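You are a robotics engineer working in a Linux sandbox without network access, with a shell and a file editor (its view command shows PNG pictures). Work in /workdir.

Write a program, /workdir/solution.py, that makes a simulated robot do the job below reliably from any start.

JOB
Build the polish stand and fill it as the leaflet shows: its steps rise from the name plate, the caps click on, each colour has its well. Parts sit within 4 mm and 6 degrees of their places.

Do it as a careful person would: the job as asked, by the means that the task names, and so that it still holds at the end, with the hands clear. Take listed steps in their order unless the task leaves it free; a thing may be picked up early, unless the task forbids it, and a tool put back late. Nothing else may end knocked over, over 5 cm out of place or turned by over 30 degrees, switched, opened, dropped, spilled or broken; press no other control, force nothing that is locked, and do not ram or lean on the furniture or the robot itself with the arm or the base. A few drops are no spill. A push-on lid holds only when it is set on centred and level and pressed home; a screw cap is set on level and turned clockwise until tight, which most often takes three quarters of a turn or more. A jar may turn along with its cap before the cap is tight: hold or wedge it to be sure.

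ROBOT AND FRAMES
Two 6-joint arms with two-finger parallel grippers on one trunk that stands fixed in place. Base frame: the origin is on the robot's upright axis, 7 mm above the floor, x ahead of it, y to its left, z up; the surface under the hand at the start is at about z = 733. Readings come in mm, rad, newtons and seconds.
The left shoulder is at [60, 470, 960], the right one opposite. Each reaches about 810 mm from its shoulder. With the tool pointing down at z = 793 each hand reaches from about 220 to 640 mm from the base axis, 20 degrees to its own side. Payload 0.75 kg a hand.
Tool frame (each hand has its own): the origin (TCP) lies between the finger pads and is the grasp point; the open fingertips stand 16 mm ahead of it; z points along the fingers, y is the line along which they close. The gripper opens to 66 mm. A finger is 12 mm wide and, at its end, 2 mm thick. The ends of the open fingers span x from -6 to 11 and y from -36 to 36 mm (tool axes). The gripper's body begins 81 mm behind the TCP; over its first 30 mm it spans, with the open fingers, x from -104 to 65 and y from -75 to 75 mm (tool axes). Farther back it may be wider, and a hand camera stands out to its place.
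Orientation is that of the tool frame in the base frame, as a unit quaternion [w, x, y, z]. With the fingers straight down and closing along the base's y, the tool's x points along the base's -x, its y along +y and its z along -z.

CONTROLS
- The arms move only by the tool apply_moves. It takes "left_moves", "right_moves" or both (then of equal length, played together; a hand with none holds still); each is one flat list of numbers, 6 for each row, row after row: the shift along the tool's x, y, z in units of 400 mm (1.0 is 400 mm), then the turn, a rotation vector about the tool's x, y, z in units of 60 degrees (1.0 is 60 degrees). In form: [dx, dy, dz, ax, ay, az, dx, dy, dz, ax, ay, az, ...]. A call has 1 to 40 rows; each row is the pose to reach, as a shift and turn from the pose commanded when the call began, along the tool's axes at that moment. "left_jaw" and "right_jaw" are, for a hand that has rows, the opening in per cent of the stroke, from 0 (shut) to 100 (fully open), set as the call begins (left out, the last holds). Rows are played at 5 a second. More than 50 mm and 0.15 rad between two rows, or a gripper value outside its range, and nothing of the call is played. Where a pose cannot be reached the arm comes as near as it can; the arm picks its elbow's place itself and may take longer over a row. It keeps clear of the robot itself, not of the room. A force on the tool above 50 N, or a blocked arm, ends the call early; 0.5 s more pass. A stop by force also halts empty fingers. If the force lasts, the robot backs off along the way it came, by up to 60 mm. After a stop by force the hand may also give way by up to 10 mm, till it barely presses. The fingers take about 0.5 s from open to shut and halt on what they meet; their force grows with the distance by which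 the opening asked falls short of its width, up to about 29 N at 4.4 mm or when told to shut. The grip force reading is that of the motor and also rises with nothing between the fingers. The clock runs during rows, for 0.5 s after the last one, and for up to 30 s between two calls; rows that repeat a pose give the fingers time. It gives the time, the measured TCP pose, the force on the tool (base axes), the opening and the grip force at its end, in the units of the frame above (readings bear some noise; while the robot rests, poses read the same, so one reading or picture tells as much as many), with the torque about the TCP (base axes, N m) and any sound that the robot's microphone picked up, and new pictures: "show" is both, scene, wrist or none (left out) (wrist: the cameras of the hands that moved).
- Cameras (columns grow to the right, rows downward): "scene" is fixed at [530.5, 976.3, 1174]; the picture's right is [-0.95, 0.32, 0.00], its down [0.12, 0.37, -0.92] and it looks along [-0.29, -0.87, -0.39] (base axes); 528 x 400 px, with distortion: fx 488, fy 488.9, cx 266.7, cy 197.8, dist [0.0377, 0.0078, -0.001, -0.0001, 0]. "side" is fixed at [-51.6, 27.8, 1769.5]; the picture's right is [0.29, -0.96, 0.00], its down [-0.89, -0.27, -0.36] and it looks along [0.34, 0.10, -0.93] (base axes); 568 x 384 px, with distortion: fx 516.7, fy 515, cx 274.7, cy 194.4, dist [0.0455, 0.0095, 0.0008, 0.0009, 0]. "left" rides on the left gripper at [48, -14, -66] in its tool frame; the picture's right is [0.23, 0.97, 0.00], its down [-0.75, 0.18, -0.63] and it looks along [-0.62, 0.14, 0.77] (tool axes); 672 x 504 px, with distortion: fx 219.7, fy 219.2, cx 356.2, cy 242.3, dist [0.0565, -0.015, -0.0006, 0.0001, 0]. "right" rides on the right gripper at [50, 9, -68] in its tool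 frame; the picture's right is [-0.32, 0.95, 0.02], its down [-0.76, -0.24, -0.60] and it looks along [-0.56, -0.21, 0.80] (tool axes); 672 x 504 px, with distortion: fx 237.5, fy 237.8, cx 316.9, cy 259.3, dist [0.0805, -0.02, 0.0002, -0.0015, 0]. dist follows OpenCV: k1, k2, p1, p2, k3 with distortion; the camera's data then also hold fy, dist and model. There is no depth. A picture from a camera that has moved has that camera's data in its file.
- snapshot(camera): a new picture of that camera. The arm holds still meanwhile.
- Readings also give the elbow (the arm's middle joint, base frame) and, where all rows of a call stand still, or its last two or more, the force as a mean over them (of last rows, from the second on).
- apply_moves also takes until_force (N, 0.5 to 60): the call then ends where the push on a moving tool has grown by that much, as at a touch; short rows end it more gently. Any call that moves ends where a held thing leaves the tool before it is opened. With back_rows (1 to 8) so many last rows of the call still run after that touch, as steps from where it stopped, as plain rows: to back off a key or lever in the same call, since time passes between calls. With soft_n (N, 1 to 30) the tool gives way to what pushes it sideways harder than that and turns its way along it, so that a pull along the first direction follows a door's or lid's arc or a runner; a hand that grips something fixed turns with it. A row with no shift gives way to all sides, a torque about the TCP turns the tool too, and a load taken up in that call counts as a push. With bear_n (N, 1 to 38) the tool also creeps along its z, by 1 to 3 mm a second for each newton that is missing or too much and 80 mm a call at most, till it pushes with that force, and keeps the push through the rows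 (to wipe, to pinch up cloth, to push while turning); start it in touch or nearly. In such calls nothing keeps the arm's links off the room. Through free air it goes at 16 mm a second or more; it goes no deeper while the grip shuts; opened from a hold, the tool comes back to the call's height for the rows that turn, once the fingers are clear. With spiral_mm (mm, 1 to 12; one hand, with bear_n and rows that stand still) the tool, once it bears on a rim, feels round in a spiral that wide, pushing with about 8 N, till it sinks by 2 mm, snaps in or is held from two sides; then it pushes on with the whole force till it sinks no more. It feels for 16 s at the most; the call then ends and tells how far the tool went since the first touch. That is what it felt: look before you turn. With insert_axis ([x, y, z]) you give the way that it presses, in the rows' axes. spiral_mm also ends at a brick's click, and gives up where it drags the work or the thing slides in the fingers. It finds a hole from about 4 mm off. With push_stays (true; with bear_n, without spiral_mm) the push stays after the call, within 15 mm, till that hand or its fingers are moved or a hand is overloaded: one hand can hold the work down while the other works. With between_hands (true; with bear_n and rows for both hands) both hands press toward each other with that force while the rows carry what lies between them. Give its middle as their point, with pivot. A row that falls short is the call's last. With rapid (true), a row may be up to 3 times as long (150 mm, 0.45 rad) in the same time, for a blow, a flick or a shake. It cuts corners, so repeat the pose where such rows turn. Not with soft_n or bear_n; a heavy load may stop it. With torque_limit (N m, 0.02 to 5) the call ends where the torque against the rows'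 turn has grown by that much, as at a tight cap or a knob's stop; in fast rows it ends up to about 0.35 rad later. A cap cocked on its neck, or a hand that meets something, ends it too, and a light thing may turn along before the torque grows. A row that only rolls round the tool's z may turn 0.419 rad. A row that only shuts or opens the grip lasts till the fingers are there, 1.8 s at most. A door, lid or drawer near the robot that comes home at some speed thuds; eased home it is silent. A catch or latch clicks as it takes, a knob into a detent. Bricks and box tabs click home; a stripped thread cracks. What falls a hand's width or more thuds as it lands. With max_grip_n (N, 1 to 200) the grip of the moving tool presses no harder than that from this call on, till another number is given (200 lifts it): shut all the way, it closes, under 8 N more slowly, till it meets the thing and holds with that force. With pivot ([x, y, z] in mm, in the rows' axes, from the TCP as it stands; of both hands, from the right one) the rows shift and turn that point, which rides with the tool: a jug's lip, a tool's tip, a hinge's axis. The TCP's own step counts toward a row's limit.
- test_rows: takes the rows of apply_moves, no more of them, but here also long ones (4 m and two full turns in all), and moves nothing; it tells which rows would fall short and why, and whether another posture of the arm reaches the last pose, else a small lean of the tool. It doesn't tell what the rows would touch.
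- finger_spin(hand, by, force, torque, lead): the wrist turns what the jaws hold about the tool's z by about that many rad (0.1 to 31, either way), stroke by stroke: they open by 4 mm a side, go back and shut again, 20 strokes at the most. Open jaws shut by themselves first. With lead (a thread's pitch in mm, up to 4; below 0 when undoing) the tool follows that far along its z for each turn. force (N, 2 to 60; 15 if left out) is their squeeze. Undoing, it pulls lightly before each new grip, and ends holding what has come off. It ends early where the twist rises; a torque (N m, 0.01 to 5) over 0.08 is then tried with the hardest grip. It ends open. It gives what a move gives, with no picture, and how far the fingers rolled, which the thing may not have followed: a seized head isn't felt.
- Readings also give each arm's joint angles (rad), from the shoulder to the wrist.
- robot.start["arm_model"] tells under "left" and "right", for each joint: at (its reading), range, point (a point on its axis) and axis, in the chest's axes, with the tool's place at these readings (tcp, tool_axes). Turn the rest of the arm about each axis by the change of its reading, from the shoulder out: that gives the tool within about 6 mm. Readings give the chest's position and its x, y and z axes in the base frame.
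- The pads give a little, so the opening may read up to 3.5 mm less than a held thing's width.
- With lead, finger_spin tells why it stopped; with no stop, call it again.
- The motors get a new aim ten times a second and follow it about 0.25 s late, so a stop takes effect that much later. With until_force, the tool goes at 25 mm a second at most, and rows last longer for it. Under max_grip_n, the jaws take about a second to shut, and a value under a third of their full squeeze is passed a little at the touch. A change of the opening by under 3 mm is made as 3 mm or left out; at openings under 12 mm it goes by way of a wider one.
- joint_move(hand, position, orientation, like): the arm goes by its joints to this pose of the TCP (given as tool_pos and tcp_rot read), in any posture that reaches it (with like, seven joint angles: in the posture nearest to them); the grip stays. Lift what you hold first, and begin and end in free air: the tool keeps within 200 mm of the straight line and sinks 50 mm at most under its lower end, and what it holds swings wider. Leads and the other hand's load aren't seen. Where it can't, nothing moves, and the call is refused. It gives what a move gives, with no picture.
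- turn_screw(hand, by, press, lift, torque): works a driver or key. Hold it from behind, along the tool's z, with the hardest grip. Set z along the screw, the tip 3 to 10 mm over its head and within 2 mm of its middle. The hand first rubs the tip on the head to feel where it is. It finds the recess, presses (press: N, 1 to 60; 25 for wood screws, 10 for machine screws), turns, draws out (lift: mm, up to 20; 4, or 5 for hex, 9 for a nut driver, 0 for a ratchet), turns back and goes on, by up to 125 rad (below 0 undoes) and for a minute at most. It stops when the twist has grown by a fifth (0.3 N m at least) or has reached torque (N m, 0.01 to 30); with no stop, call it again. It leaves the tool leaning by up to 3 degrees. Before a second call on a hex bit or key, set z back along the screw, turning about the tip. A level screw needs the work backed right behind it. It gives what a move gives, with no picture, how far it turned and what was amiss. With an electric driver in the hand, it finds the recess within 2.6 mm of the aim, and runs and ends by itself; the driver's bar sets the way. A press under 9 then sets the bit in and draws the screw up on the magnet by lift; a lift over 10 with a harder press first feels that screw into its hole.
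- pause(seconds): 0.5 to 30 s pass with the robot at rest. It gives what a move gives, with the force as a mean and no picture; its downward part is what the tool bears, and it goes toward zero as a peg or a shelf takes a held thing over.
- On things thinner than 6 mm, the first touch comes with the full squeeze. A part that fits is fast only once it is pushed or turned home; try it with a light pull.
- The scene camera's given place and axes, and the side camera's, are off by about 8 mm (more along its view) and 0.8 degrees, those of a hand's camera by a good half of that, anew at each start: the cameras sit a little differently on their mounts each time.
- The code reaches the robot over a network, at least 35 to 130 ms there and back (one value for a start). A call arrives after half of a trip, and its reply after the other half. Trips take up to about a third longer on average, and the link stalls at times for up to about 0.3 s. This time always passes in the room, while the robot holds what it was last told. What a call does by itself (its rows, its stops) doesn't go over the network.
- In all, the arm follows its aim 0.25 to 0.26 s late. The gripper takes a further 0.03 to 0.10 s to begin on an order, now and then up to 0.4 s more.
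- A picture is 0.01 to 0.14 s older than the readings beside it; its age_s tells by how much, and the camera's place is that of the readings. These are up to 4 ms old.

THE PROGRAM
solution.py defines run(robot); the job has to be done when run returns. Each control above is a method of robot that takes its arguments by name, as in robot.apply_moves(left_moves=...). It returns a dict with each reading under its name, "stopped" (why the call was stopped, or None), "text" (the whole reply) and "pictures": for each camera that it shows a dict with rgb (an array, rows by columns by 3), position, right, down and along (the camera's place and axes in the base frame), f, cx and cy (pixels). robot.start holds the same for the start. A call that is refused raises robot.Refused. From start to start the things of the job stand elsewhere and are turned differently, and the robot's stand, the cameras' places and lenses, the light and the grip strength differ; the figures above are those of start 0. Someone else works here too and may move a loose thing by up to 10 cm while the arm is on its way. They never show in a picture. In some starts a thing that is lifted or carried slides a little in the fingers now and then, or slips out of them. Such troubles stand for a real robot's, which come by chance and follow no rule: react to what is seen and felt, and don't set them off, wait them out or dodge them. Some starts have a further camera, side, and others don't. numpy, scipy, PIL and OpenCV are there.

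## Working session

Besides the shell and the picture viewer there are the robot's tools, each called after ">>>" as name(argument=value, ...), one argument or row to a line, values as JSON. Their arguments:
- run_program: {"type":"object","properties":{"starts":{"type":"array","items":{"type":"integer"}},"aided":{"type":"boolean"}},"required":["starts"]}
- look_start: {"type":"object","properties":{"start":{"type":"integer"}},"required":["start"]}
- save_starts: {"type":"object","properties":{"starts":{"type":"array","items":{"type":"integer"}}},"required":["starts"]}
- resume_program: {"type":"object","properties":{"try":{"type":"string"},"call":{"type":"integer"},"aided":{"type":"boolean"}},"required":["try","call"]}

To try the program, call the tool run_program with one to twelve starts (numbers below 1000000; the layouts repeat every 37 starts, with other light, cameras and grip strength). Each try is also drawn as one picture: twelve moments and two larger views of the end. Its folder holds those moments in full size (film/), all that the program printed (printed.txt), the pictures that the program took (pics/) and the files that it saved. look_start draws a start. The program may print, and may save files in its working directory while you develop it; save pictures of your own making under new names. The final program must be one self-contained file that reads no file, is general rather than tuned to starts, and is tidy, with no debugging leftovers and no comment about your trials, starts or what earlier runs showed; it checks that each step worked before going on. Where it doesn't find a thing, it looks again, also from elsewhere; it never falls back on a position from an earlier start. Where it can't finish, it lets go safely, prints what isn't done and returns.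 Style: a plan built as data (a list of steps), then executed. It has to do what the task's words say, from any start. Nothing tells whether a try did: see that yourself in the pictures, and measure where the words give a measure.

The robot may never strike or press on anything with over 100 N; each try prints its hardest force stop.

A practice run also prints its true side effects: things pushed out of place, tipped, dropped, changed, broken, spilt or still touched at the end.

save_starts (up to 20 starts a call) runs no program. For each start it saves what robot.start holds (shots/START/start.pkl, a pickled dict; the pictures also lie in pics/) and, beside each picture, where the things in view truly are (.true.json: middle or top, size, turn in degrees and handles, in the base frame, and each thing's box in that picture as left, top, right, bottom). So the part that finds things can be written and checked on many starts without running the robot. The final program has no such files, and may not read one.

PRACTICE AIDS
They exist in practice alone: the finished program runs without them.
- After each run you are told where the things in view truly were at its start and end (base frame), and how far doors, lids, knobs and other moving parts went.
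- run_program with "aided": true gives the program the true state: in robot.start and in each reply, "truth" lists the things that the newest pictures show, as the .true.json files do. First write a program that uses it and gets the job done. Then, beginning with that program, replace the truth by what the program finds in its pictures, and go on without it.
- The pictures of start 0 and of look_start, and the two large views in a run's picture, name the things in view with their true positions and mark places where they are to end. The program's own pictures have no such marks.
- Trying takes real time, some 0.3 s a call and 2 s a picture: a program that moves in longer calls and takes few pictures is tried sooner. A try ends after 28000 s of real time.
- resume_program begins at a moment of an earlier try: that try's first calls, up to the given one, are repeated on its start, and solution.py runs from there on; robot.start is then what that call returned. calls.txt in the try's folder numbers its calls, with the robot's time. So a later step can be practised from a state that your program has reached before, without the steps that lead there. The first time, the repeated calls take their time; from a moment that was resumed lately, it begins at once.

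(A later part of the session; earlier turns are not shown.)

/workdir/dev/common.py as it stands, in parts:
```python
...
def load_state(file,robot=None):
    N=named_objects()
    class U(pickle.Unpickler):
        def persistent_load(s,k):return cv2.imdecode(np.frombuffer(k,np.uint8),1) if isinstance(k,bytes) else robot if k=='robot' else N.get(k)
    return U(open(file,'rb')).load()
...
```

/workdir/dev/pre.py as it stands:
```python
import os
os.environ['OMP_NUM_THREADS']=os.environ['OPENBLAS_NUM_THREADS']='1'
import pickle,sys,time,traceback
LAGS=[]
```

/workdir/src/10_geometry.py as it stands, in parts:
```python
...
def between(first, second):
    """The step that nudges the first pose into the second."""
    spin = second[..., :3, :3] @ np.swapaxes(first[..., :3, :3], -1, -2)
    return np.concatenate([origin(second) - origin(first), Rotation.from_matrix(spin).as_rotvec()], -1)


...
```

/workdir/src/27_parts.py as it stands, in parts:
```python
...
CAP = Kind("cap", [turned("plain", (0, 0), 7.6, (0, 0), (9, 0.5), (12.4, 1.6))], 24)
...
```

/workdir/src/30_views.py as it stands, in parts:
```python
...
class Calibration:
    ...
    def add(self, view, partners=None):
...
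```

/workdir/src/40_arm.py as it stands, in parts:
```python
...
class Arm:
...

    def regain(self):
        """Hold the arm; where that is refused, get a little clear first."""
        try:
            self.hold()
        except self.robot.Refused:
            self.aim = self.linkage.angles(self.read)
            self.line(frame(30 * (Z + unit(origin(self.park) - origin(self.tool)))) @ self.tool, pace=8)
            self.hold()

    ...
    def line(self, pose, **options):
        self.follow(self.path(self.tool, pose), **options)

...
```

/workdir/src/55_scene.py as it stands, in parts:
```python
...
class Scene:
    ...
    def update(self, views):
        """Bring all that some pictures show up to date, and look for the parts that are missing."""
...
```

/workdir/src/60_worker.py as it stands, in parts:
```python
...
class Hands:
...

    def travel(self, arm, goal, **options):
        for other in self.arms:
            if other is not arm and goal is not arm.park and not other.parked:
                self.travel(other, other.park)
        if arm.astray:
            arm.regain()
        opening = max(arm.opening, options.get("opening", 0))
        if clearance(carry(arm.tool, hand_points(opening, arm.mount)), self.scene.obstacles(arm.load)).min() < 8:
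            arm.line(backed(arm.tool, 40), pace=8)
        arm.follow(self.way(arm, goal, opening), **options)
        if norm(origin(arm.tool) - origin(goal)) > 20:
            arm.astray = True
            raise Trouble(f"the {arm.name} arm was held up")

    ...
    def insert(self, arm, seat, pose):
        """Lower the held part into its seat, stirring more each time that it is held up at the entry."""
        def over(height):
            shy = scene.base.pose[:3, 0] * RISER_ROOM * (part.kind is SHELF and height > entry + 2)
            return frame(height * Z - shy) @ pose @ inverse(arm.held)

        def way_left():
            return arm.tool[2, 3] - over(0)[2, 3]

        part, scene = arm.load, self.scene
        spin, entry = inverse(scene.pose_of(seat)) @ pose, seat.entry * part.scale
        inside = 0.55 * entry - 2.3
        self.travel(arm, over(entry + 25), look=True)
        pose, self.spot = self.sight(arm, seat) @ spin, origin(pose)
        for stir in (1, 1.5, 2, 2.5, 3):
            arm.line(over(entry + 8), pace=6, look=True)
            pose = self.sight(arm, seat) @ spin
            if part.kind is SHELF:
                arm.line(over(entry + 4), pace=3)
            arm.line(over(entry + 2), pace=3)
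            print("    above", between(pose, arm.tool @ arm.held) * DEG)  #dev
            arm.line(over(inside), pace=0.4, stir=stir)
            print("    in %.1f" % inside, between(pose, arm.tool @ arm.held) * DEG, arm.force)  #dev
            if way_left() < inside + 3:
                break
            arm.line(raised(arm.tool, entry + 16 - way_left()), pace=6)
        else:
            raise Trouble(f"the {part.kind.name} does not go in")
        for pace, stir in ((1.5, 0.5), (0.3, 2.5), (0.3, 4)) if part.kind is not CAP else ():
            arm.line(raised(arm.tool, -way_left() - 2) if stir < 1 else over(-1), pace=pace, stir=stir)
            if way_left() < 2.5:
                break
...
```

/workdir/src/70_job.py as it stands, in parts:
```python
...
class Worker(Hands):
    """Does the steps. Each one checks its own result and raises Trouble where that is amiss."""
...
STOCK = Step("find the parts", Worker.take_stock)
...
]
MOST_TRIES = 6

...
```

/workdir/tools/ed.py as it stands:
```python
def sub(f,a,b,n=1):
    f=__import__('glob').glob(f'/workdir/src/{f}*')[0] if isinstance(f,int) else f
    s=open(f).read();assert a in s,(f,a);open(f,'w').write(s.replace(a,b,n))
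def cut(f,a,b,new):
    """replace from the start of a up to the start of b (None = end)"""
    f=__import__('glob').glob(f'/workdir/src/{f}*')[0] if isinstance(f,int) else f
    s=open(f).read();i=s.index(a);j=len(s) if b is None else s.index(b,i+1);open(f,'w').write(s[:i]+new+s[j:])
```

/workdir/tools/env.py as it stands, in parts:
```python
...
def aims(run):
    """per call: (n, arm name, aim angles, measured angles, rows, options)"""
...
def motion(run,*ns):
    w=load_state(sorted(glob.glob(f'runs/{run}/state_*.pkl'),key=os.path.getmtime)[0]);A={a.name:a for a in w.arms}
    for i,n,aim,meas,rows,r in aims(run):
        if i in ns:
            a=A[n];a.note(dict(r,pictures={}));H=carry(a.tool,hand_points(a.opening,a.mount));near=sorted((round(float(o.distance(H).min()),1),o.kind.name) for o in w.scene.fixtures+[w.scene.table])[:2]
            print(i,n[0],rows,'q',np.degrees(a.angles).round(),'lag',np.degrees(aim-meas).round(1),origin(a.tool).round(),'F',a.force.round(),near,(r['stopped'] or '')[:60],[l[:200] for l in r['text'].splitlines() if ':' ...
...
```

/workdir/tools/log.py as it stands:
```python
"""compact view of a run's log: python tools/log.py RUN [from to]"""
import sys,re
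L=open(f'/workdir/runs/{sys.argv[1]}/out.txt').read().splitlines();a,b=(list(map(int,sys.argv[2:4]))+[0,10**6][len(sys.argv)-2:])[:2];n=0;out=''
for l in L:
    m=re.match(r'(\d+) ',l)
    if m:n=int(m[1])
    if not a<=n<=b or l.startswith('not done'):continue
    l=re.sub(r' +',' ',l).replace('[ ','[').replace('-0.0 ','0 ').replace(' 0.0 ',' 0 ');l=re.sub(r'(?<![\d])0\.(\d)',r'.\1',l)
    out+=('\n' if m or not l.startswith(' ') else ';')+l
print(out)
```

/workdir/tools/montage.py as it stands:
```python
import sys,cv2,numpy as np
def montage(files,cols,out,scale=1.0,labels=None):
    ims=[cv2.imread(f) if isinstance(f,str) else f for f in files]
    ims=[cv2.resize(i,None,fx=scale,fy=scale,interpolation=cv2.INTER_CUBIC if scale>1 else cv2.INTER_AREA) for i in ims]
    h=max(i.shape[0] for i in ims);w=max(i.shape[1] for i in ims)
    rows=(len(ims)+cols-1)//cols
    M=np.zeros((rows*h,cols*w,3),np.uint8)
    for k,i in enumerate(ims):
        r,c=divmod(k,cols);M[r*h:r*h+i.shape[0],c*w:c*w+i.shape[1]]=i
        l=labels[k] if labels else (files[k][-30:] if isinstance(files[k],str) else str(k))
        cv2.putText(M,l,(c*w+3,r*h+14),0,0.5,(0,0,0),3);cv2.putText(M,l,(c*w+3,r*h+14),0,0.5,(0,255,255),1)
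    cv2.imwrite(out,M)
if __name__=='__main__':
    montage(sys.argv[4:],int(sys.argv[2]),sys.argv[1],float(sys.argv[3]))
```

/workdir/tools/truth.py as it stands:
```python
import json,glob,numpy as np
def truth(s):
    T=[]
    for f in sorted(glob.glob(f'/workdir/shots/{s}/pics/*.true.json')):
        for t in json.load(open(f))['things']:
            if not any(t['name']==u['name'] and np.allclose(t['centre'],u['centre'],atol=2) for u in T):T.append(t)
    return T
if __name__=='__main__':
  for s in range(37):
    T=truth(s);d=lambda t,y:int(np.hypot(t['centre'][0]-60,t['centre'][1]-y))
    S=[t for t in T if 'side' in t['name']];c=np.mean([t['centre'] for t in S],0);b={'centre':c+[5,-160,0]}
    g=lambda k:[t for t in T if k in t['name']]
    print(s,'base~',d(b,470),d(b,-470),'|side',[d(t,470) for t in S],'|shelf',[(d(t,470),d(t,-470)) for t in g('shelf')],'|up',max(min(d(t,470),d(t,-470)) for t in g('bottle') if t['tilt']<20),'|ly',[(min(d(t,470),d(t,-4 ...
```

View /workdir/view/a.png

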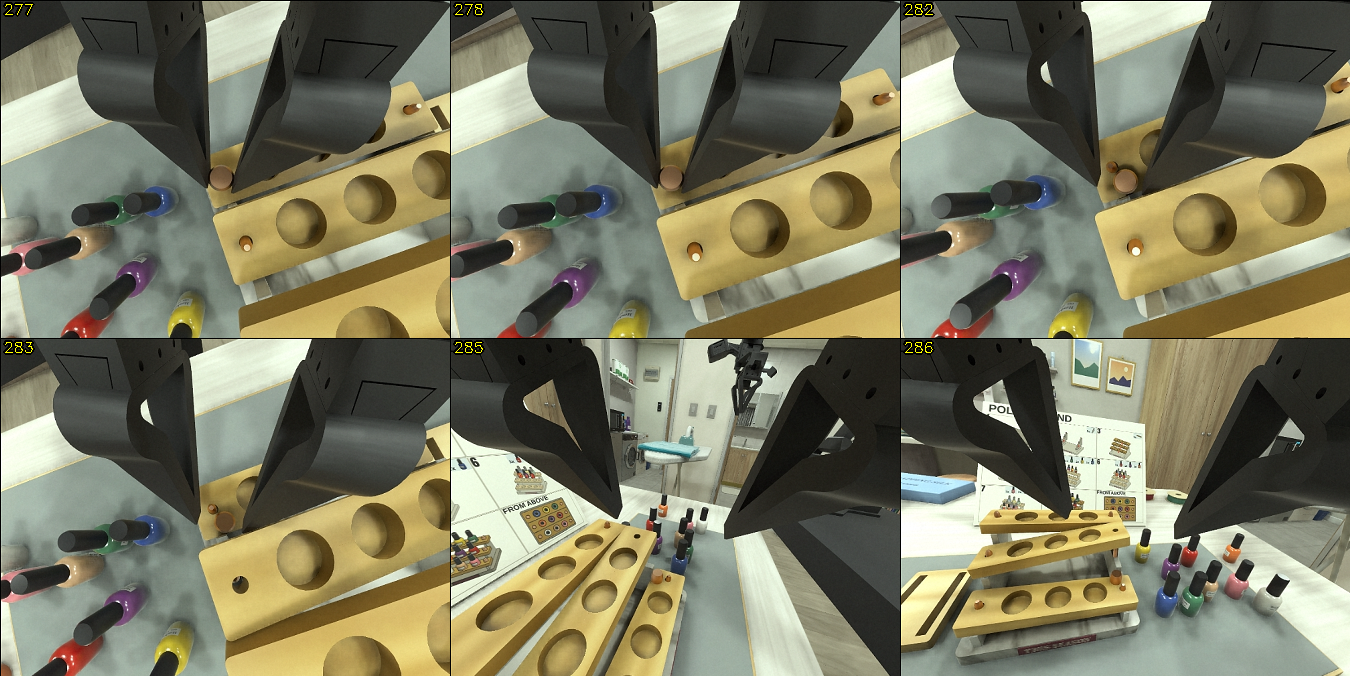

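```bash
cd /workdir && ./py - <<'E'
from env import *
for run,stop,arm in(('021_start22',240,'left'),('021_start23',77,'left'),('021_start21',62,'left'),('020_start27',278,'right'),('020_start27',491,'left')):
    A=[(i,np.degrees(aim-meas)) for i,n,aim,meas,rows,r in aims(run) if n==arm and rows>3]
    b=np.array([l for i,l in A if i<stop][-25:]);a=np.array([l for i,l in A if i>stop][:25])
    print(run,arm,'before',np.median(b,0).round(1),'after',np.median(a,0).round(1))
E
python tools/log.py 021_start23 70 104 | cut -c1-420; python tools/log.py 021_start17 140 164 | cut -c1-900;  python tools/log.py 021_start17 344 350 | cut -c1-400; python tools/log.py 021_start9 94 110 | cut -c1-700
```

```text
021_start22 left before [-0.  -0.4 -0.4  0.  -0.2 -0. ] after [-0.4 -1.3  0.7  0.2 -0.3 -0.3]
021_start23 left before [-0.  -0.6 -0.5 -0.   0.  -0.1] after [-0.1 -1.2 -0.9  0.9  0.1 -0.2]
021_start21 left before [-0.  -0.4 -0.4 -0.  -0.1 -0.1] after [-0.1 -0.1 -1.5 -0.2  0.7 -0.1]
020_start27 right before [-0.  -0.3 -0.6  0.1  0.3 -0.1] after [-0.1 -1.   0.3 -0.1 -0.2  0.2]
020_start27 left before [-0.1 -0.4 -0.1  0.   0.1 -0. ] after [-0.  -0.9 -0.1  0.3 -0.2 -0.4]

70 HOP bottle [456.7 -255.5 755.7] yaw 178.1 tilt 89.6 s 1.033 sup .83 n 284 2.6 r g[0 0 17] w28 t47>45 [377 -128 751]; refit bottle [.1 -.3 .8 .1 0 .2] .85 118; refit bottle [.4 .1 -.1 0 0 -.1] .85 115; closed 27.0 [.9 -.4 -1.2 -.2 -.2 -.1]; [] 220.82031250552438
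77 TROUBLE lay the parts out: the right arm stopped in row 4 (right hand): the held thing left the tool; the commanded pose is now the measured one
77 STEP find the parts cpu 31; stand [.5 -.5 -.4 0 0 -.0] .94 133
84 STOCK 5 [0, 0, 0, 0]
84 STEP lay the parts out cpu 32
84 HOP bottle [418.0 -238.5 755.6] yaw 12.6 tilt 89.7 s 1.033 sup .78 n 318 2.0 r g[0 0 51] w16 t45>45 [399 -88 751]; refit bottle [.6 -.2 .9 .3 .1 -.2] .87 82; refit bottle [.0 .1 -.2 -.1 0 -.1] .86 68; closed 15.6 [2.1 -.3 -1.6 0 -.6 .0]; [] 215.03728255127115
91 TROUBLE lay the parts out: the right arm stopped in row 4 (right hand): the held thing left the tool; the commanded pose is now the measured one
91 STEP find the parts cpu 35; stand [-.2 .2 .2 0 0 -.1] .94 79
98 STOCK 5 [0, 0, 0, 0]
98 STEP lay the parts out cpu 36
98 HOP bottle [398.6 -276.4 754.8] yaw 84.6 tilt 92.1 s 1.033 sup .87 n 259 2.0 r g[0 0 51] w16 t47>45 [399 -88 751]; refit bottle [.9 -.2 .3 .1 0 -.3] .88 82; refit bottle [-.4 .3 -.1 0 .0 .1] .86 69; closed 15.6 [1.4 .8 0 0 -.4 .4]; [] 12.42523645407637
104 TROUBLE lay the parts out: the right arm stopped in row 6 (right hand): the held thing left the tool; the commanded pose is now the measured one
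104 STEP find the parts cpu 39; stand [-.5 -.2 0 0 0 .1] .88 81; refit bottle [.6 .4 .4 -.1 0 -.9] .77 53; refit bottle [.3 .8 .2 -.1 .1 -.7] .83 73

142 STEP fit the left side cpu 33
142 HOP side [473.9 324.3 800.0] yaw 178.3 tilt 0 s .998 sup .69 n 905 1.2 l g[8 0 48] w8 t15>15 [467 201 750]; refit side [-.4 .3 -.4 .4 .1 -.7] .87 133; refit side [-.1 .1 .1 .1 0 -.0] .88 153; closed 6.7 [-.1 .2 -.7 .1 -.1 .2]; lift [-.4 -.1 13.5 0 .3 -.2] [.2 -.7 -9.7]; load [-.5 -.7 .1 .3 0 .7] .78 90; stand [.4 .5 .2 -.1 0 -.4] .93 25; load [.1 -.1 -.3 0 -.1 .3] .82 90; stand [.1 .1 .1 0 .0 -.1] .92 24; above [1.9 .2 13.6 -.1 -.3 -.0]; in 4.3 [1.4 -.2 10.2 -.5 -.2 .2] [11.8 -6.0 14.3]; load [-.1 .1 .8 -.1 -.3 -.2] .80 90; stand [.0 -.4 0 0 0 -.0] .92 24; above [1.8 .1 13.7 -.1 -.4 -.1]; in 4.3 [-.6 -.7 6.4 -.2 0 -.1] [.4 -2.1 6.2]; jam [-.3 -1.2 4.9 -.4 -.1 -.2] [2.3 -.3 16.3]; jam [1.9 -.8 4.8 -.1 -.1 -.2] [-6.8 4.5 11.4]; jam [-.3 -.5 4.3 -.2 .1 -.1] [3.5 -2.1 13.5]; let go [-.3 -.5 4.3 -.2 .1 -.1] seen [4.9 -.9 5.5 -1.3 -7.0 -.1] .81 280; stand [1.1 1.0 -.8 0 -.1 .2] .82 74
164 TROUBLE fit the left side: the side does not sit right
164 STEP find the parts cpu 34; stand [-1.0 .1 .7 -.1 0 -.1] .79 138; refit shelf [.1 .2 .1 -.1 .1 .2] .83 159; refit bottle [.3 -.4 .4 -.3 -.5 .1] .78 80; refit side [.5 -.9 -.3 -.1 -.2 -.4] .70 132; refit cap [-.1 -.4 0 0 0 .0] .87 17

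346 STEP put on the left cap of the top shelf cpu 65
346 HOP cap [617.8 400.9 743.1] yaw 8.2 tilt 179.8 s .998 sup .80 n 116 5.3 l g[0 0 6] w15 t30>60 [366 417 756]L | l g[0 0 6] w15 t30>60 [509 200 850]; refit cap [-.7 .2 .1 0 0 .6] .69 28; refit cap [-.2 -.1 .1 0 0 -.3] .73 34
350 TROUBLE put on the left cap of the top shelf: the fingers did not get round the cap
350 STEP find the parts cpu 71; stand [0 0 -.1 0 .1 .0] .00 0

94 STEP fit the bottom shelf cpu 28
94 HOP shelf [346.7 244.1 746.3] yaw -6.3 tilt .3 s 1.012 sup .88 n 1212 1.1 l g[0 0 6] w42 t15>15 [426 45 773]; refit shelf [-.1 -.1 -.1 .1 0 -.1] .95 214; refit shelf [0 0 -.3 0 .1 -.0] .93 222; closed 41.6 [-3.5 -1.3 -.3 .2 .3 -.1]; load [-.7 .7 -.7 .2 -.2 .2] .92 221; stand [-1.5 0 -.3 0 0 .0] .91 11; load [-.2 -.1 .1 .2 0 -.0] .91 222; stand [-1.6 0 -.3 0 0 .0] .87 10; above [-.6 1.5 22.6 .3 .3 -.2]; in 9.4 [-1.7 -1.0 8.9 -.2 .2 .4] [-4.0 2.8 1.2]; jam [-.8 -3.3 2.8 -.7 -.1 .3] [3.0 -2.1 7.6]; let go [.8 -4.4 2.6 -.5 -.4 .3] seen [.6 -2.6 -1.0 .1 .3 .1] .90 436; stand [-.4 1.7 -.1 0 0 .1] .60 41
110 TROUBLE fit the bottom shelf: the shelf does not sit right
110 STEP find the parts cpu 29; stand [1.9 -4.4 -.1 .1 -.3 .0] .67 429; refit bottle [-.1 .6 0 0 .1 -.2] .80 55; refit bottle [.2 .6 .1 0 0 -.8] .89 53; refit bottle [1.1 -.1 0 .1 0 -.0] .86 31; refit cap [.2 -.5 .1 0 0 .4] .82 26
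```

```bash
cd /workdir; ./py - <<'E'
from ed import *
sub(60,'''        for other in self.arms:
            if other is not arm and goal is not arm.park and not other.parked:
                self.travel(other, other.park)
        if arm.astray:
            arm.regain()
''','''        if any(other.astray for other in self.arms):
            self.regain()
        for other in self.arms:
            if other is not arm and goal is not arm.park and not other.parked:
                self.travel(other, other.park)
''')
sub(60,"    def travel(self","""    def regain(self):
        \"\"\"A stop of one arm resets the aims of both.\"\"\"
        for arm in sorted(self.arms, key=lambda arm: arm.astray):
            arm.regain()

    def travel(self""")
sub(60,'''        part, scene = arm.load, self.scene
        spin''','''        def centred():
            return norm(between(over(0), arm.tool)[:2]) < (4 if part.kind is CAP else 7)

        part, scene = arm.load, self.scene
        spin''')
sub(60,'''            arm.line(over(inside), pace=0.4, stir=stir)
''','''            if centred():
                arm.line(over(inside), pace=0.4, stir=stir)
''')
sub(60,"if way_left() < inside + 3:","if way_left() < inside + 3 and centred():")
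sub(70,"MOST_TRIES = 6","MOST_TRIES = 9")
from env import *
motion('021_start17',347,348,349,350)
E
cat tools/build.py; ls exp; grep -A8 "^350 TROUBLE" runs/021_start17/out.txt | cut -c1-200
```

```text
347 l 40 q [-10.  38.  94.  24.  23. 137.] lag [ 0.2 -0.8  0.5 -0.  -0.3  0.2] [609. 399. 789.] F [-4.  2.  4.] [(36.6, 'table'), (71.3, 'basin')]  ["left joints allow a turn about the tool's z of: [0.698, -5.411]"]
348 l 4 q [-10.  40.  94.  27.  21. 133.] lag [-0.2 -0.7  0.4  0.7 -0.5 -0.9] [607. 400. 769.] F [-5.  3.  3.] [(16.8, 'table'), (57.7, 'rack')]  ["left joints allow a turn about the tool's z of: [0.698, -5.411]"]
349 l 3 q [-10.  41.  94.  29.  20. 131.] lag [-0.1 -0.6  0.4  0.5 -0.4 -0.6] [607. 399. 759.] F [ 3. -1.  3.] [(6.8, 'table'), (50.8, 'rack')]  ["left joints allow a turn about the tool's z of: [0.698, -5.411]"]
350 l 4 q [-10.  41.  94.  30.  19. 130.] lag [-0.1  0.1  0.3  0.4 -0.3 -0.7] [610. 399. 758.] F [-1. -0. 12.] [(6.4, 'table'), (49.7, 'rack')]  ["left joints allow a turn about the tool's z of: [0.698, -5.236]"]
import sys,glob,re,os
os.chdir('/workdir')
def source(final=False):
    parts=[open(f).read().strip('\n') for f in sorted(glob.glob('src/*.py'))]
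    text='\n\n\n'.join(parts)+'\n'
    if final:text=''.join(l for l in text.splitlines(True) if not l.rstrip().endswith('#dev'))
    return text
if __name__=='__main__':
    if sys.argv[1:]==['final']:text=source(True)
    else:text=open('dev/pre.py').read()+source()+''.join('\n\n'+open(f).read() for f in sys.argv[1:])+'\n\n'+open('dev/common.py').read()+open('dev/post.py').read()
    compile(text,'solution.py','exec');open('solution.py','w').write(text);print(len(text.splitlines()),'lines')
e_build.py
e_cap.py
e_measure.py
e_side.py
e_stiff.py
e_survey.py
lib0.py
lib1.py
350 TROUBLE put on the left cap of the top shelf: the fingers did not get round the cap
350 STEP find the parts cpu 71
    stand [-0.0  0.0 -0.1  0.0  0.1  0.0] 0.00 0
357 STOCK 3 [0, 0, 0, 0]
357 STEP put on the left cap of the top shelf cpu 71
357 HOP cap [617.9 400.7 742.8] yaw 8.9 tilt 179.8 s 0.998 sup 0.80 n 116 5.7 l g[0 0 6] w15 t30>60 [366 417 756]L | l g[0 0 6] w15 t30>60 [509 200 850]
    refit cap [-0.7 -0.5  0.2 -0.0 -0.0  0.0] 0.78 28
    refit cap [-0.2  0.2  0.2 -0.0 -0.0 -0.3] 0.77 34
    closed 14.1 [ 0.2 -0.4 -1.5 -0.2  0.2 -0.2]
```

```bash
cd /workdir && cat dev/common.py dev/post.py | cut -c1-200; head -8 exp/e_cap.py | cut -c1-200
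```

```text
def desc(p):
    return f'{p.kind.name} {p.middle.round(1)} yaw {np.degrees(heading(p.pose[:3,0])):.1f} tilt {np.degrees(angle_between(p.up,Z)):.1f} s {p.scale:.3f} sup {p.support:.2f} n {p.seen}'
DEG=np.array([1,1,1,57.3,57.3,57.3])
def named_objects():
    G=globals();N={k:v for k,v in G.items() if isinstance(v,Kind) or(isinstance(v,type) and v.__module__==Kind.__module__ and k[0].isupper())}
    N.update({'step:'+s.name:s for s in PLAN});N.update({'seat:'+s.name:s for s in SEATS})
    N.update({f'grip:{k.name}:{i}':g for k in GRIPS for i,g in enumerate(GRIPS[k])});return N
def dump_state(obj,file):
    names={id(v):k for k,v in named_objects().items()}
    class P(pickle.Pickler):
        def persistent_id(s,o):
            if type(o).__name__ in('Recorder','Fake'):return 'robot'
            if isinstance(o,np.ndarray) and o.dtype==np.uint8 and o.ndim==3 and o.shape[2]==3:return cv2.imencode('.png',o)[1].tobytes()
            return names.get(id(o))
    try:
        with open(file,'wb') as f:P(f).dump(obj)
    except Exception as e:print('DUMP FAILED',e)
def load_state(file,robot=None):
    N=named_objects()
    class U(pickle.Unpickler):
        def persistent_load(s,k):return cv2.imdecode(np.frombuffer(k,np.uint8),1) if isinstance(k,bytes) else robot if k=='robot' else N.get(k)
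    return U(open(file,'rb')).load()
def hd(h):return f"{h.arm.name[0]} g{h.grip.point.round().astype(int)} w{h.grip.width:.0f} t{np.degrees(np.arccos(-(h.start@h.grip.turned)[2,2])):.0f}>{np.degrees(np.arccos(-(h.end@h.grip.turned)[2,2]
def rec(arm,what,part,pose):
    with open('events.pkl','ab') as f:pickle.dump((arm.robot.n,arm.name,what,part.kind.name,part.scale,part.pose,pose,part.support,part.seen),f)
cv2.setNumThreads(1)
np.set_printoptions(precision=1,suppress=True,linewidth=200,floatmode='fixed')
class Recorder:
    def __init__(s,robot):
        s.robot=robot;s.start=robot.start;s.Refused=robot.Refused;s.file=open('calls.pkl','wb');s.n=0;s.worker=None;s.dump('start',{},robot.start)
    def dump(s,name,kw,r):
        r=dict(r);r['pictures']={c:{k:v for k,v in p.items() if k!='rgb'} for c,p in r.get('pictures',{}).items()}
        pickle.dump((name,kw,r),s.file);s.file.flush()
    def __getattr__(s,name):
        if name.startswith('__'):raise AttributeError(name)
        def call(**kw):
            try:r=getattr(s.robot,name)(**kw)
            except s.Refused as e:print('REFUSED',name,e);raise
            s.n+=1;s.dump(name,kw,r);s.last=r;return r
        return call
_run=run
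def run(robot):
    out=sys.stdout;sys.stdout=open('out.txt','w',buffering=1);R=Recorder(robot)
    try:_run(R)
    except Exception:traceback.print_exc(file=sys.stdout);print('CRASH',traceback.format_exc()[-300:],file=out)
    finally:
        import resource
        if R.worker:dump_state(R.worker,'state_end.pkl')
        print('cpu %.0f mem %d'%(time.process_time(),resource.getrusage(0).ru_maxrss/1024));sys.stdout=out
        L=open('out.txt').read().splitlines();print(sum('TROUBLE' in l for l in L),'troubles;',next((l for l in L if l.startswith('not done')),'ALL DONE'),L[-1])
def say(a,tag,T=None):
    r=a.robot.last
    print(a.robot.n,tag,'tool',origin(a.tool) if T is None else between(T,a.tool)*DEG,'F',a.force,'open',a.opening,[l for l in a.text.splitlines() if not l.startswith(('left_','right_','time','chest',
def tr(a):
    for t in a.robot.last.get('truth',[]):
        if 'cap' in t['name'] or 'shelf' in t['name']:print('     ',{k:v for k,v in t.items() if k in('name','middle','top','size')})
def run(robot):
    w=load_state('/workdir/runs/013_start3/state_110.pkl',robot);S=w.scene;b=S.base
```

```bash
cd /workdir && cat > tools/resume.sh <<'E'
# usage: sh tools/resume.sh RUN CALL  -> builds a program that goes on from that saved state
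cat > /workdir/exp/e_resume.py <<X
_plain_run=run
def run(robot):
    w=load_state('/workdir/runs/$1/state_$2.pkl',robot)
    for a in w.arms:a.astray=True
    w.done.add(STOCK)
    Worker.__init__=lambda s,r:s.__dict__.update(w.__dict__)
    _plain_run(robot)
X
cd /workdir; python tools/build.py exp/e_resume.py
E
sh tools/resume.sh 021_start22 289
```

```text
2150 lines
```

>>> resume_program(
  try="021_start22",
  call=289,
  aided=true,
)

```text
start 22: the program ran to its end; ended at 1302 s after 254 calls; force stops 0; side effects: none; picture: runs/022_start22/film.png
truly, at the start (base frame, mm): stepped side middle [512.0, 188.0, 811.0], turned 83.0 degrees; stepped side middle [506.0, 141.0, 811.0], turned 83.0 degrees; bamboo shelf middle [384.0, 233.0, 762.0], turned -92.0 degrees; gel polish bottle middle [624.0, -211.0, 760.0], turned -96.0 degrees; gel polish bottle middle [425.0, -398.0, 760.0], turned 169.0 degrees; gel polish bottle middle [412.0, -269.0, 790.0], turned -68.0 degrees; bamboo shelf middle [364.0, -7.0, 762.0], turned 75.0 degrees; gel polish bottle middle [487.0, -364.0, 780.0], turned 149.0 degrees; gel polish bottle middle [473.0, -180.0, 790.0], turned -101.0 degrees; gel polish bottle middle [494.0, -241.0, 790.0], turned 62.0 degrees; bamboo shelf middle [336.0, -214.0, 762.0], turned 77.0 degrees; gel polish bottle middle [421.0, -132.0, 790.0], turned -20.0 degrees; gel polish bottle middle [526.0, -153.0, 790.0], turned -89.0 degrees; gel polish bottle middle [641.0, -111.0, 760.0], turned -100.0 degrees; peg cap middle [517.0, 312.0, 762.0], turned -5.0 degrees; peg cap middle [524.0, 393.0, 752.0], turned -16.0 degrees
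truly, at the end (base frame, mm): stepped side middle [477.0, -74.0, 814.0], turned -97.0 degrees; stepped side middle [496.0, 80.0, 814.0], turned -97.0 degrees; bamboo shelf middle [487.0, 3.0, 825.0], turned 83.0 degrees; gel polish bottle middle [446.0, 50.0, 826.0], turned -27.0 degrees; gel polish bottle middle [442.0, 9.0, 826.0], turned -32.0 degrees; gel polish bottle middle [436.0, -35.0, 826.0], turned -15.0 degrees; bamboo shelf middle [442.0, 8.0, 795.0], turned 83.0 degrees; gel polish bottle middle [492.0, 46.0, 856.0], turned -110.0 degrees; gel polish bottle middle [487.0, 3.0, 856.0], turned -35.0 degrees; gel polish bottle middle [481.0, -40.0, 856.0], turned 129.0 degrees; bamboo shelf middle [531.0, -3.0, 854.0], turned 83.0 degrees; gel polish bottle middle [535.0, 40.0, 885.0], turned 63.0 degrees; gel polish bottle middle [531.0, -3.0, 885.0], turned -52.0 degrees; gel polish bottle middle [526.0, -45.0, 885.0], turned -118.0 degrees; peg cap middle [433.0, -68.0, 809.0], turned -86.0 degrees; peg cap middle [477.0, -74.0, 838.0], turned -97.0 degrees
0 troubles; ALL DONE cpu 17 mem 138
```

```bash
cd /workdir && python tools/build.py
```

```text
2141 lines
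```

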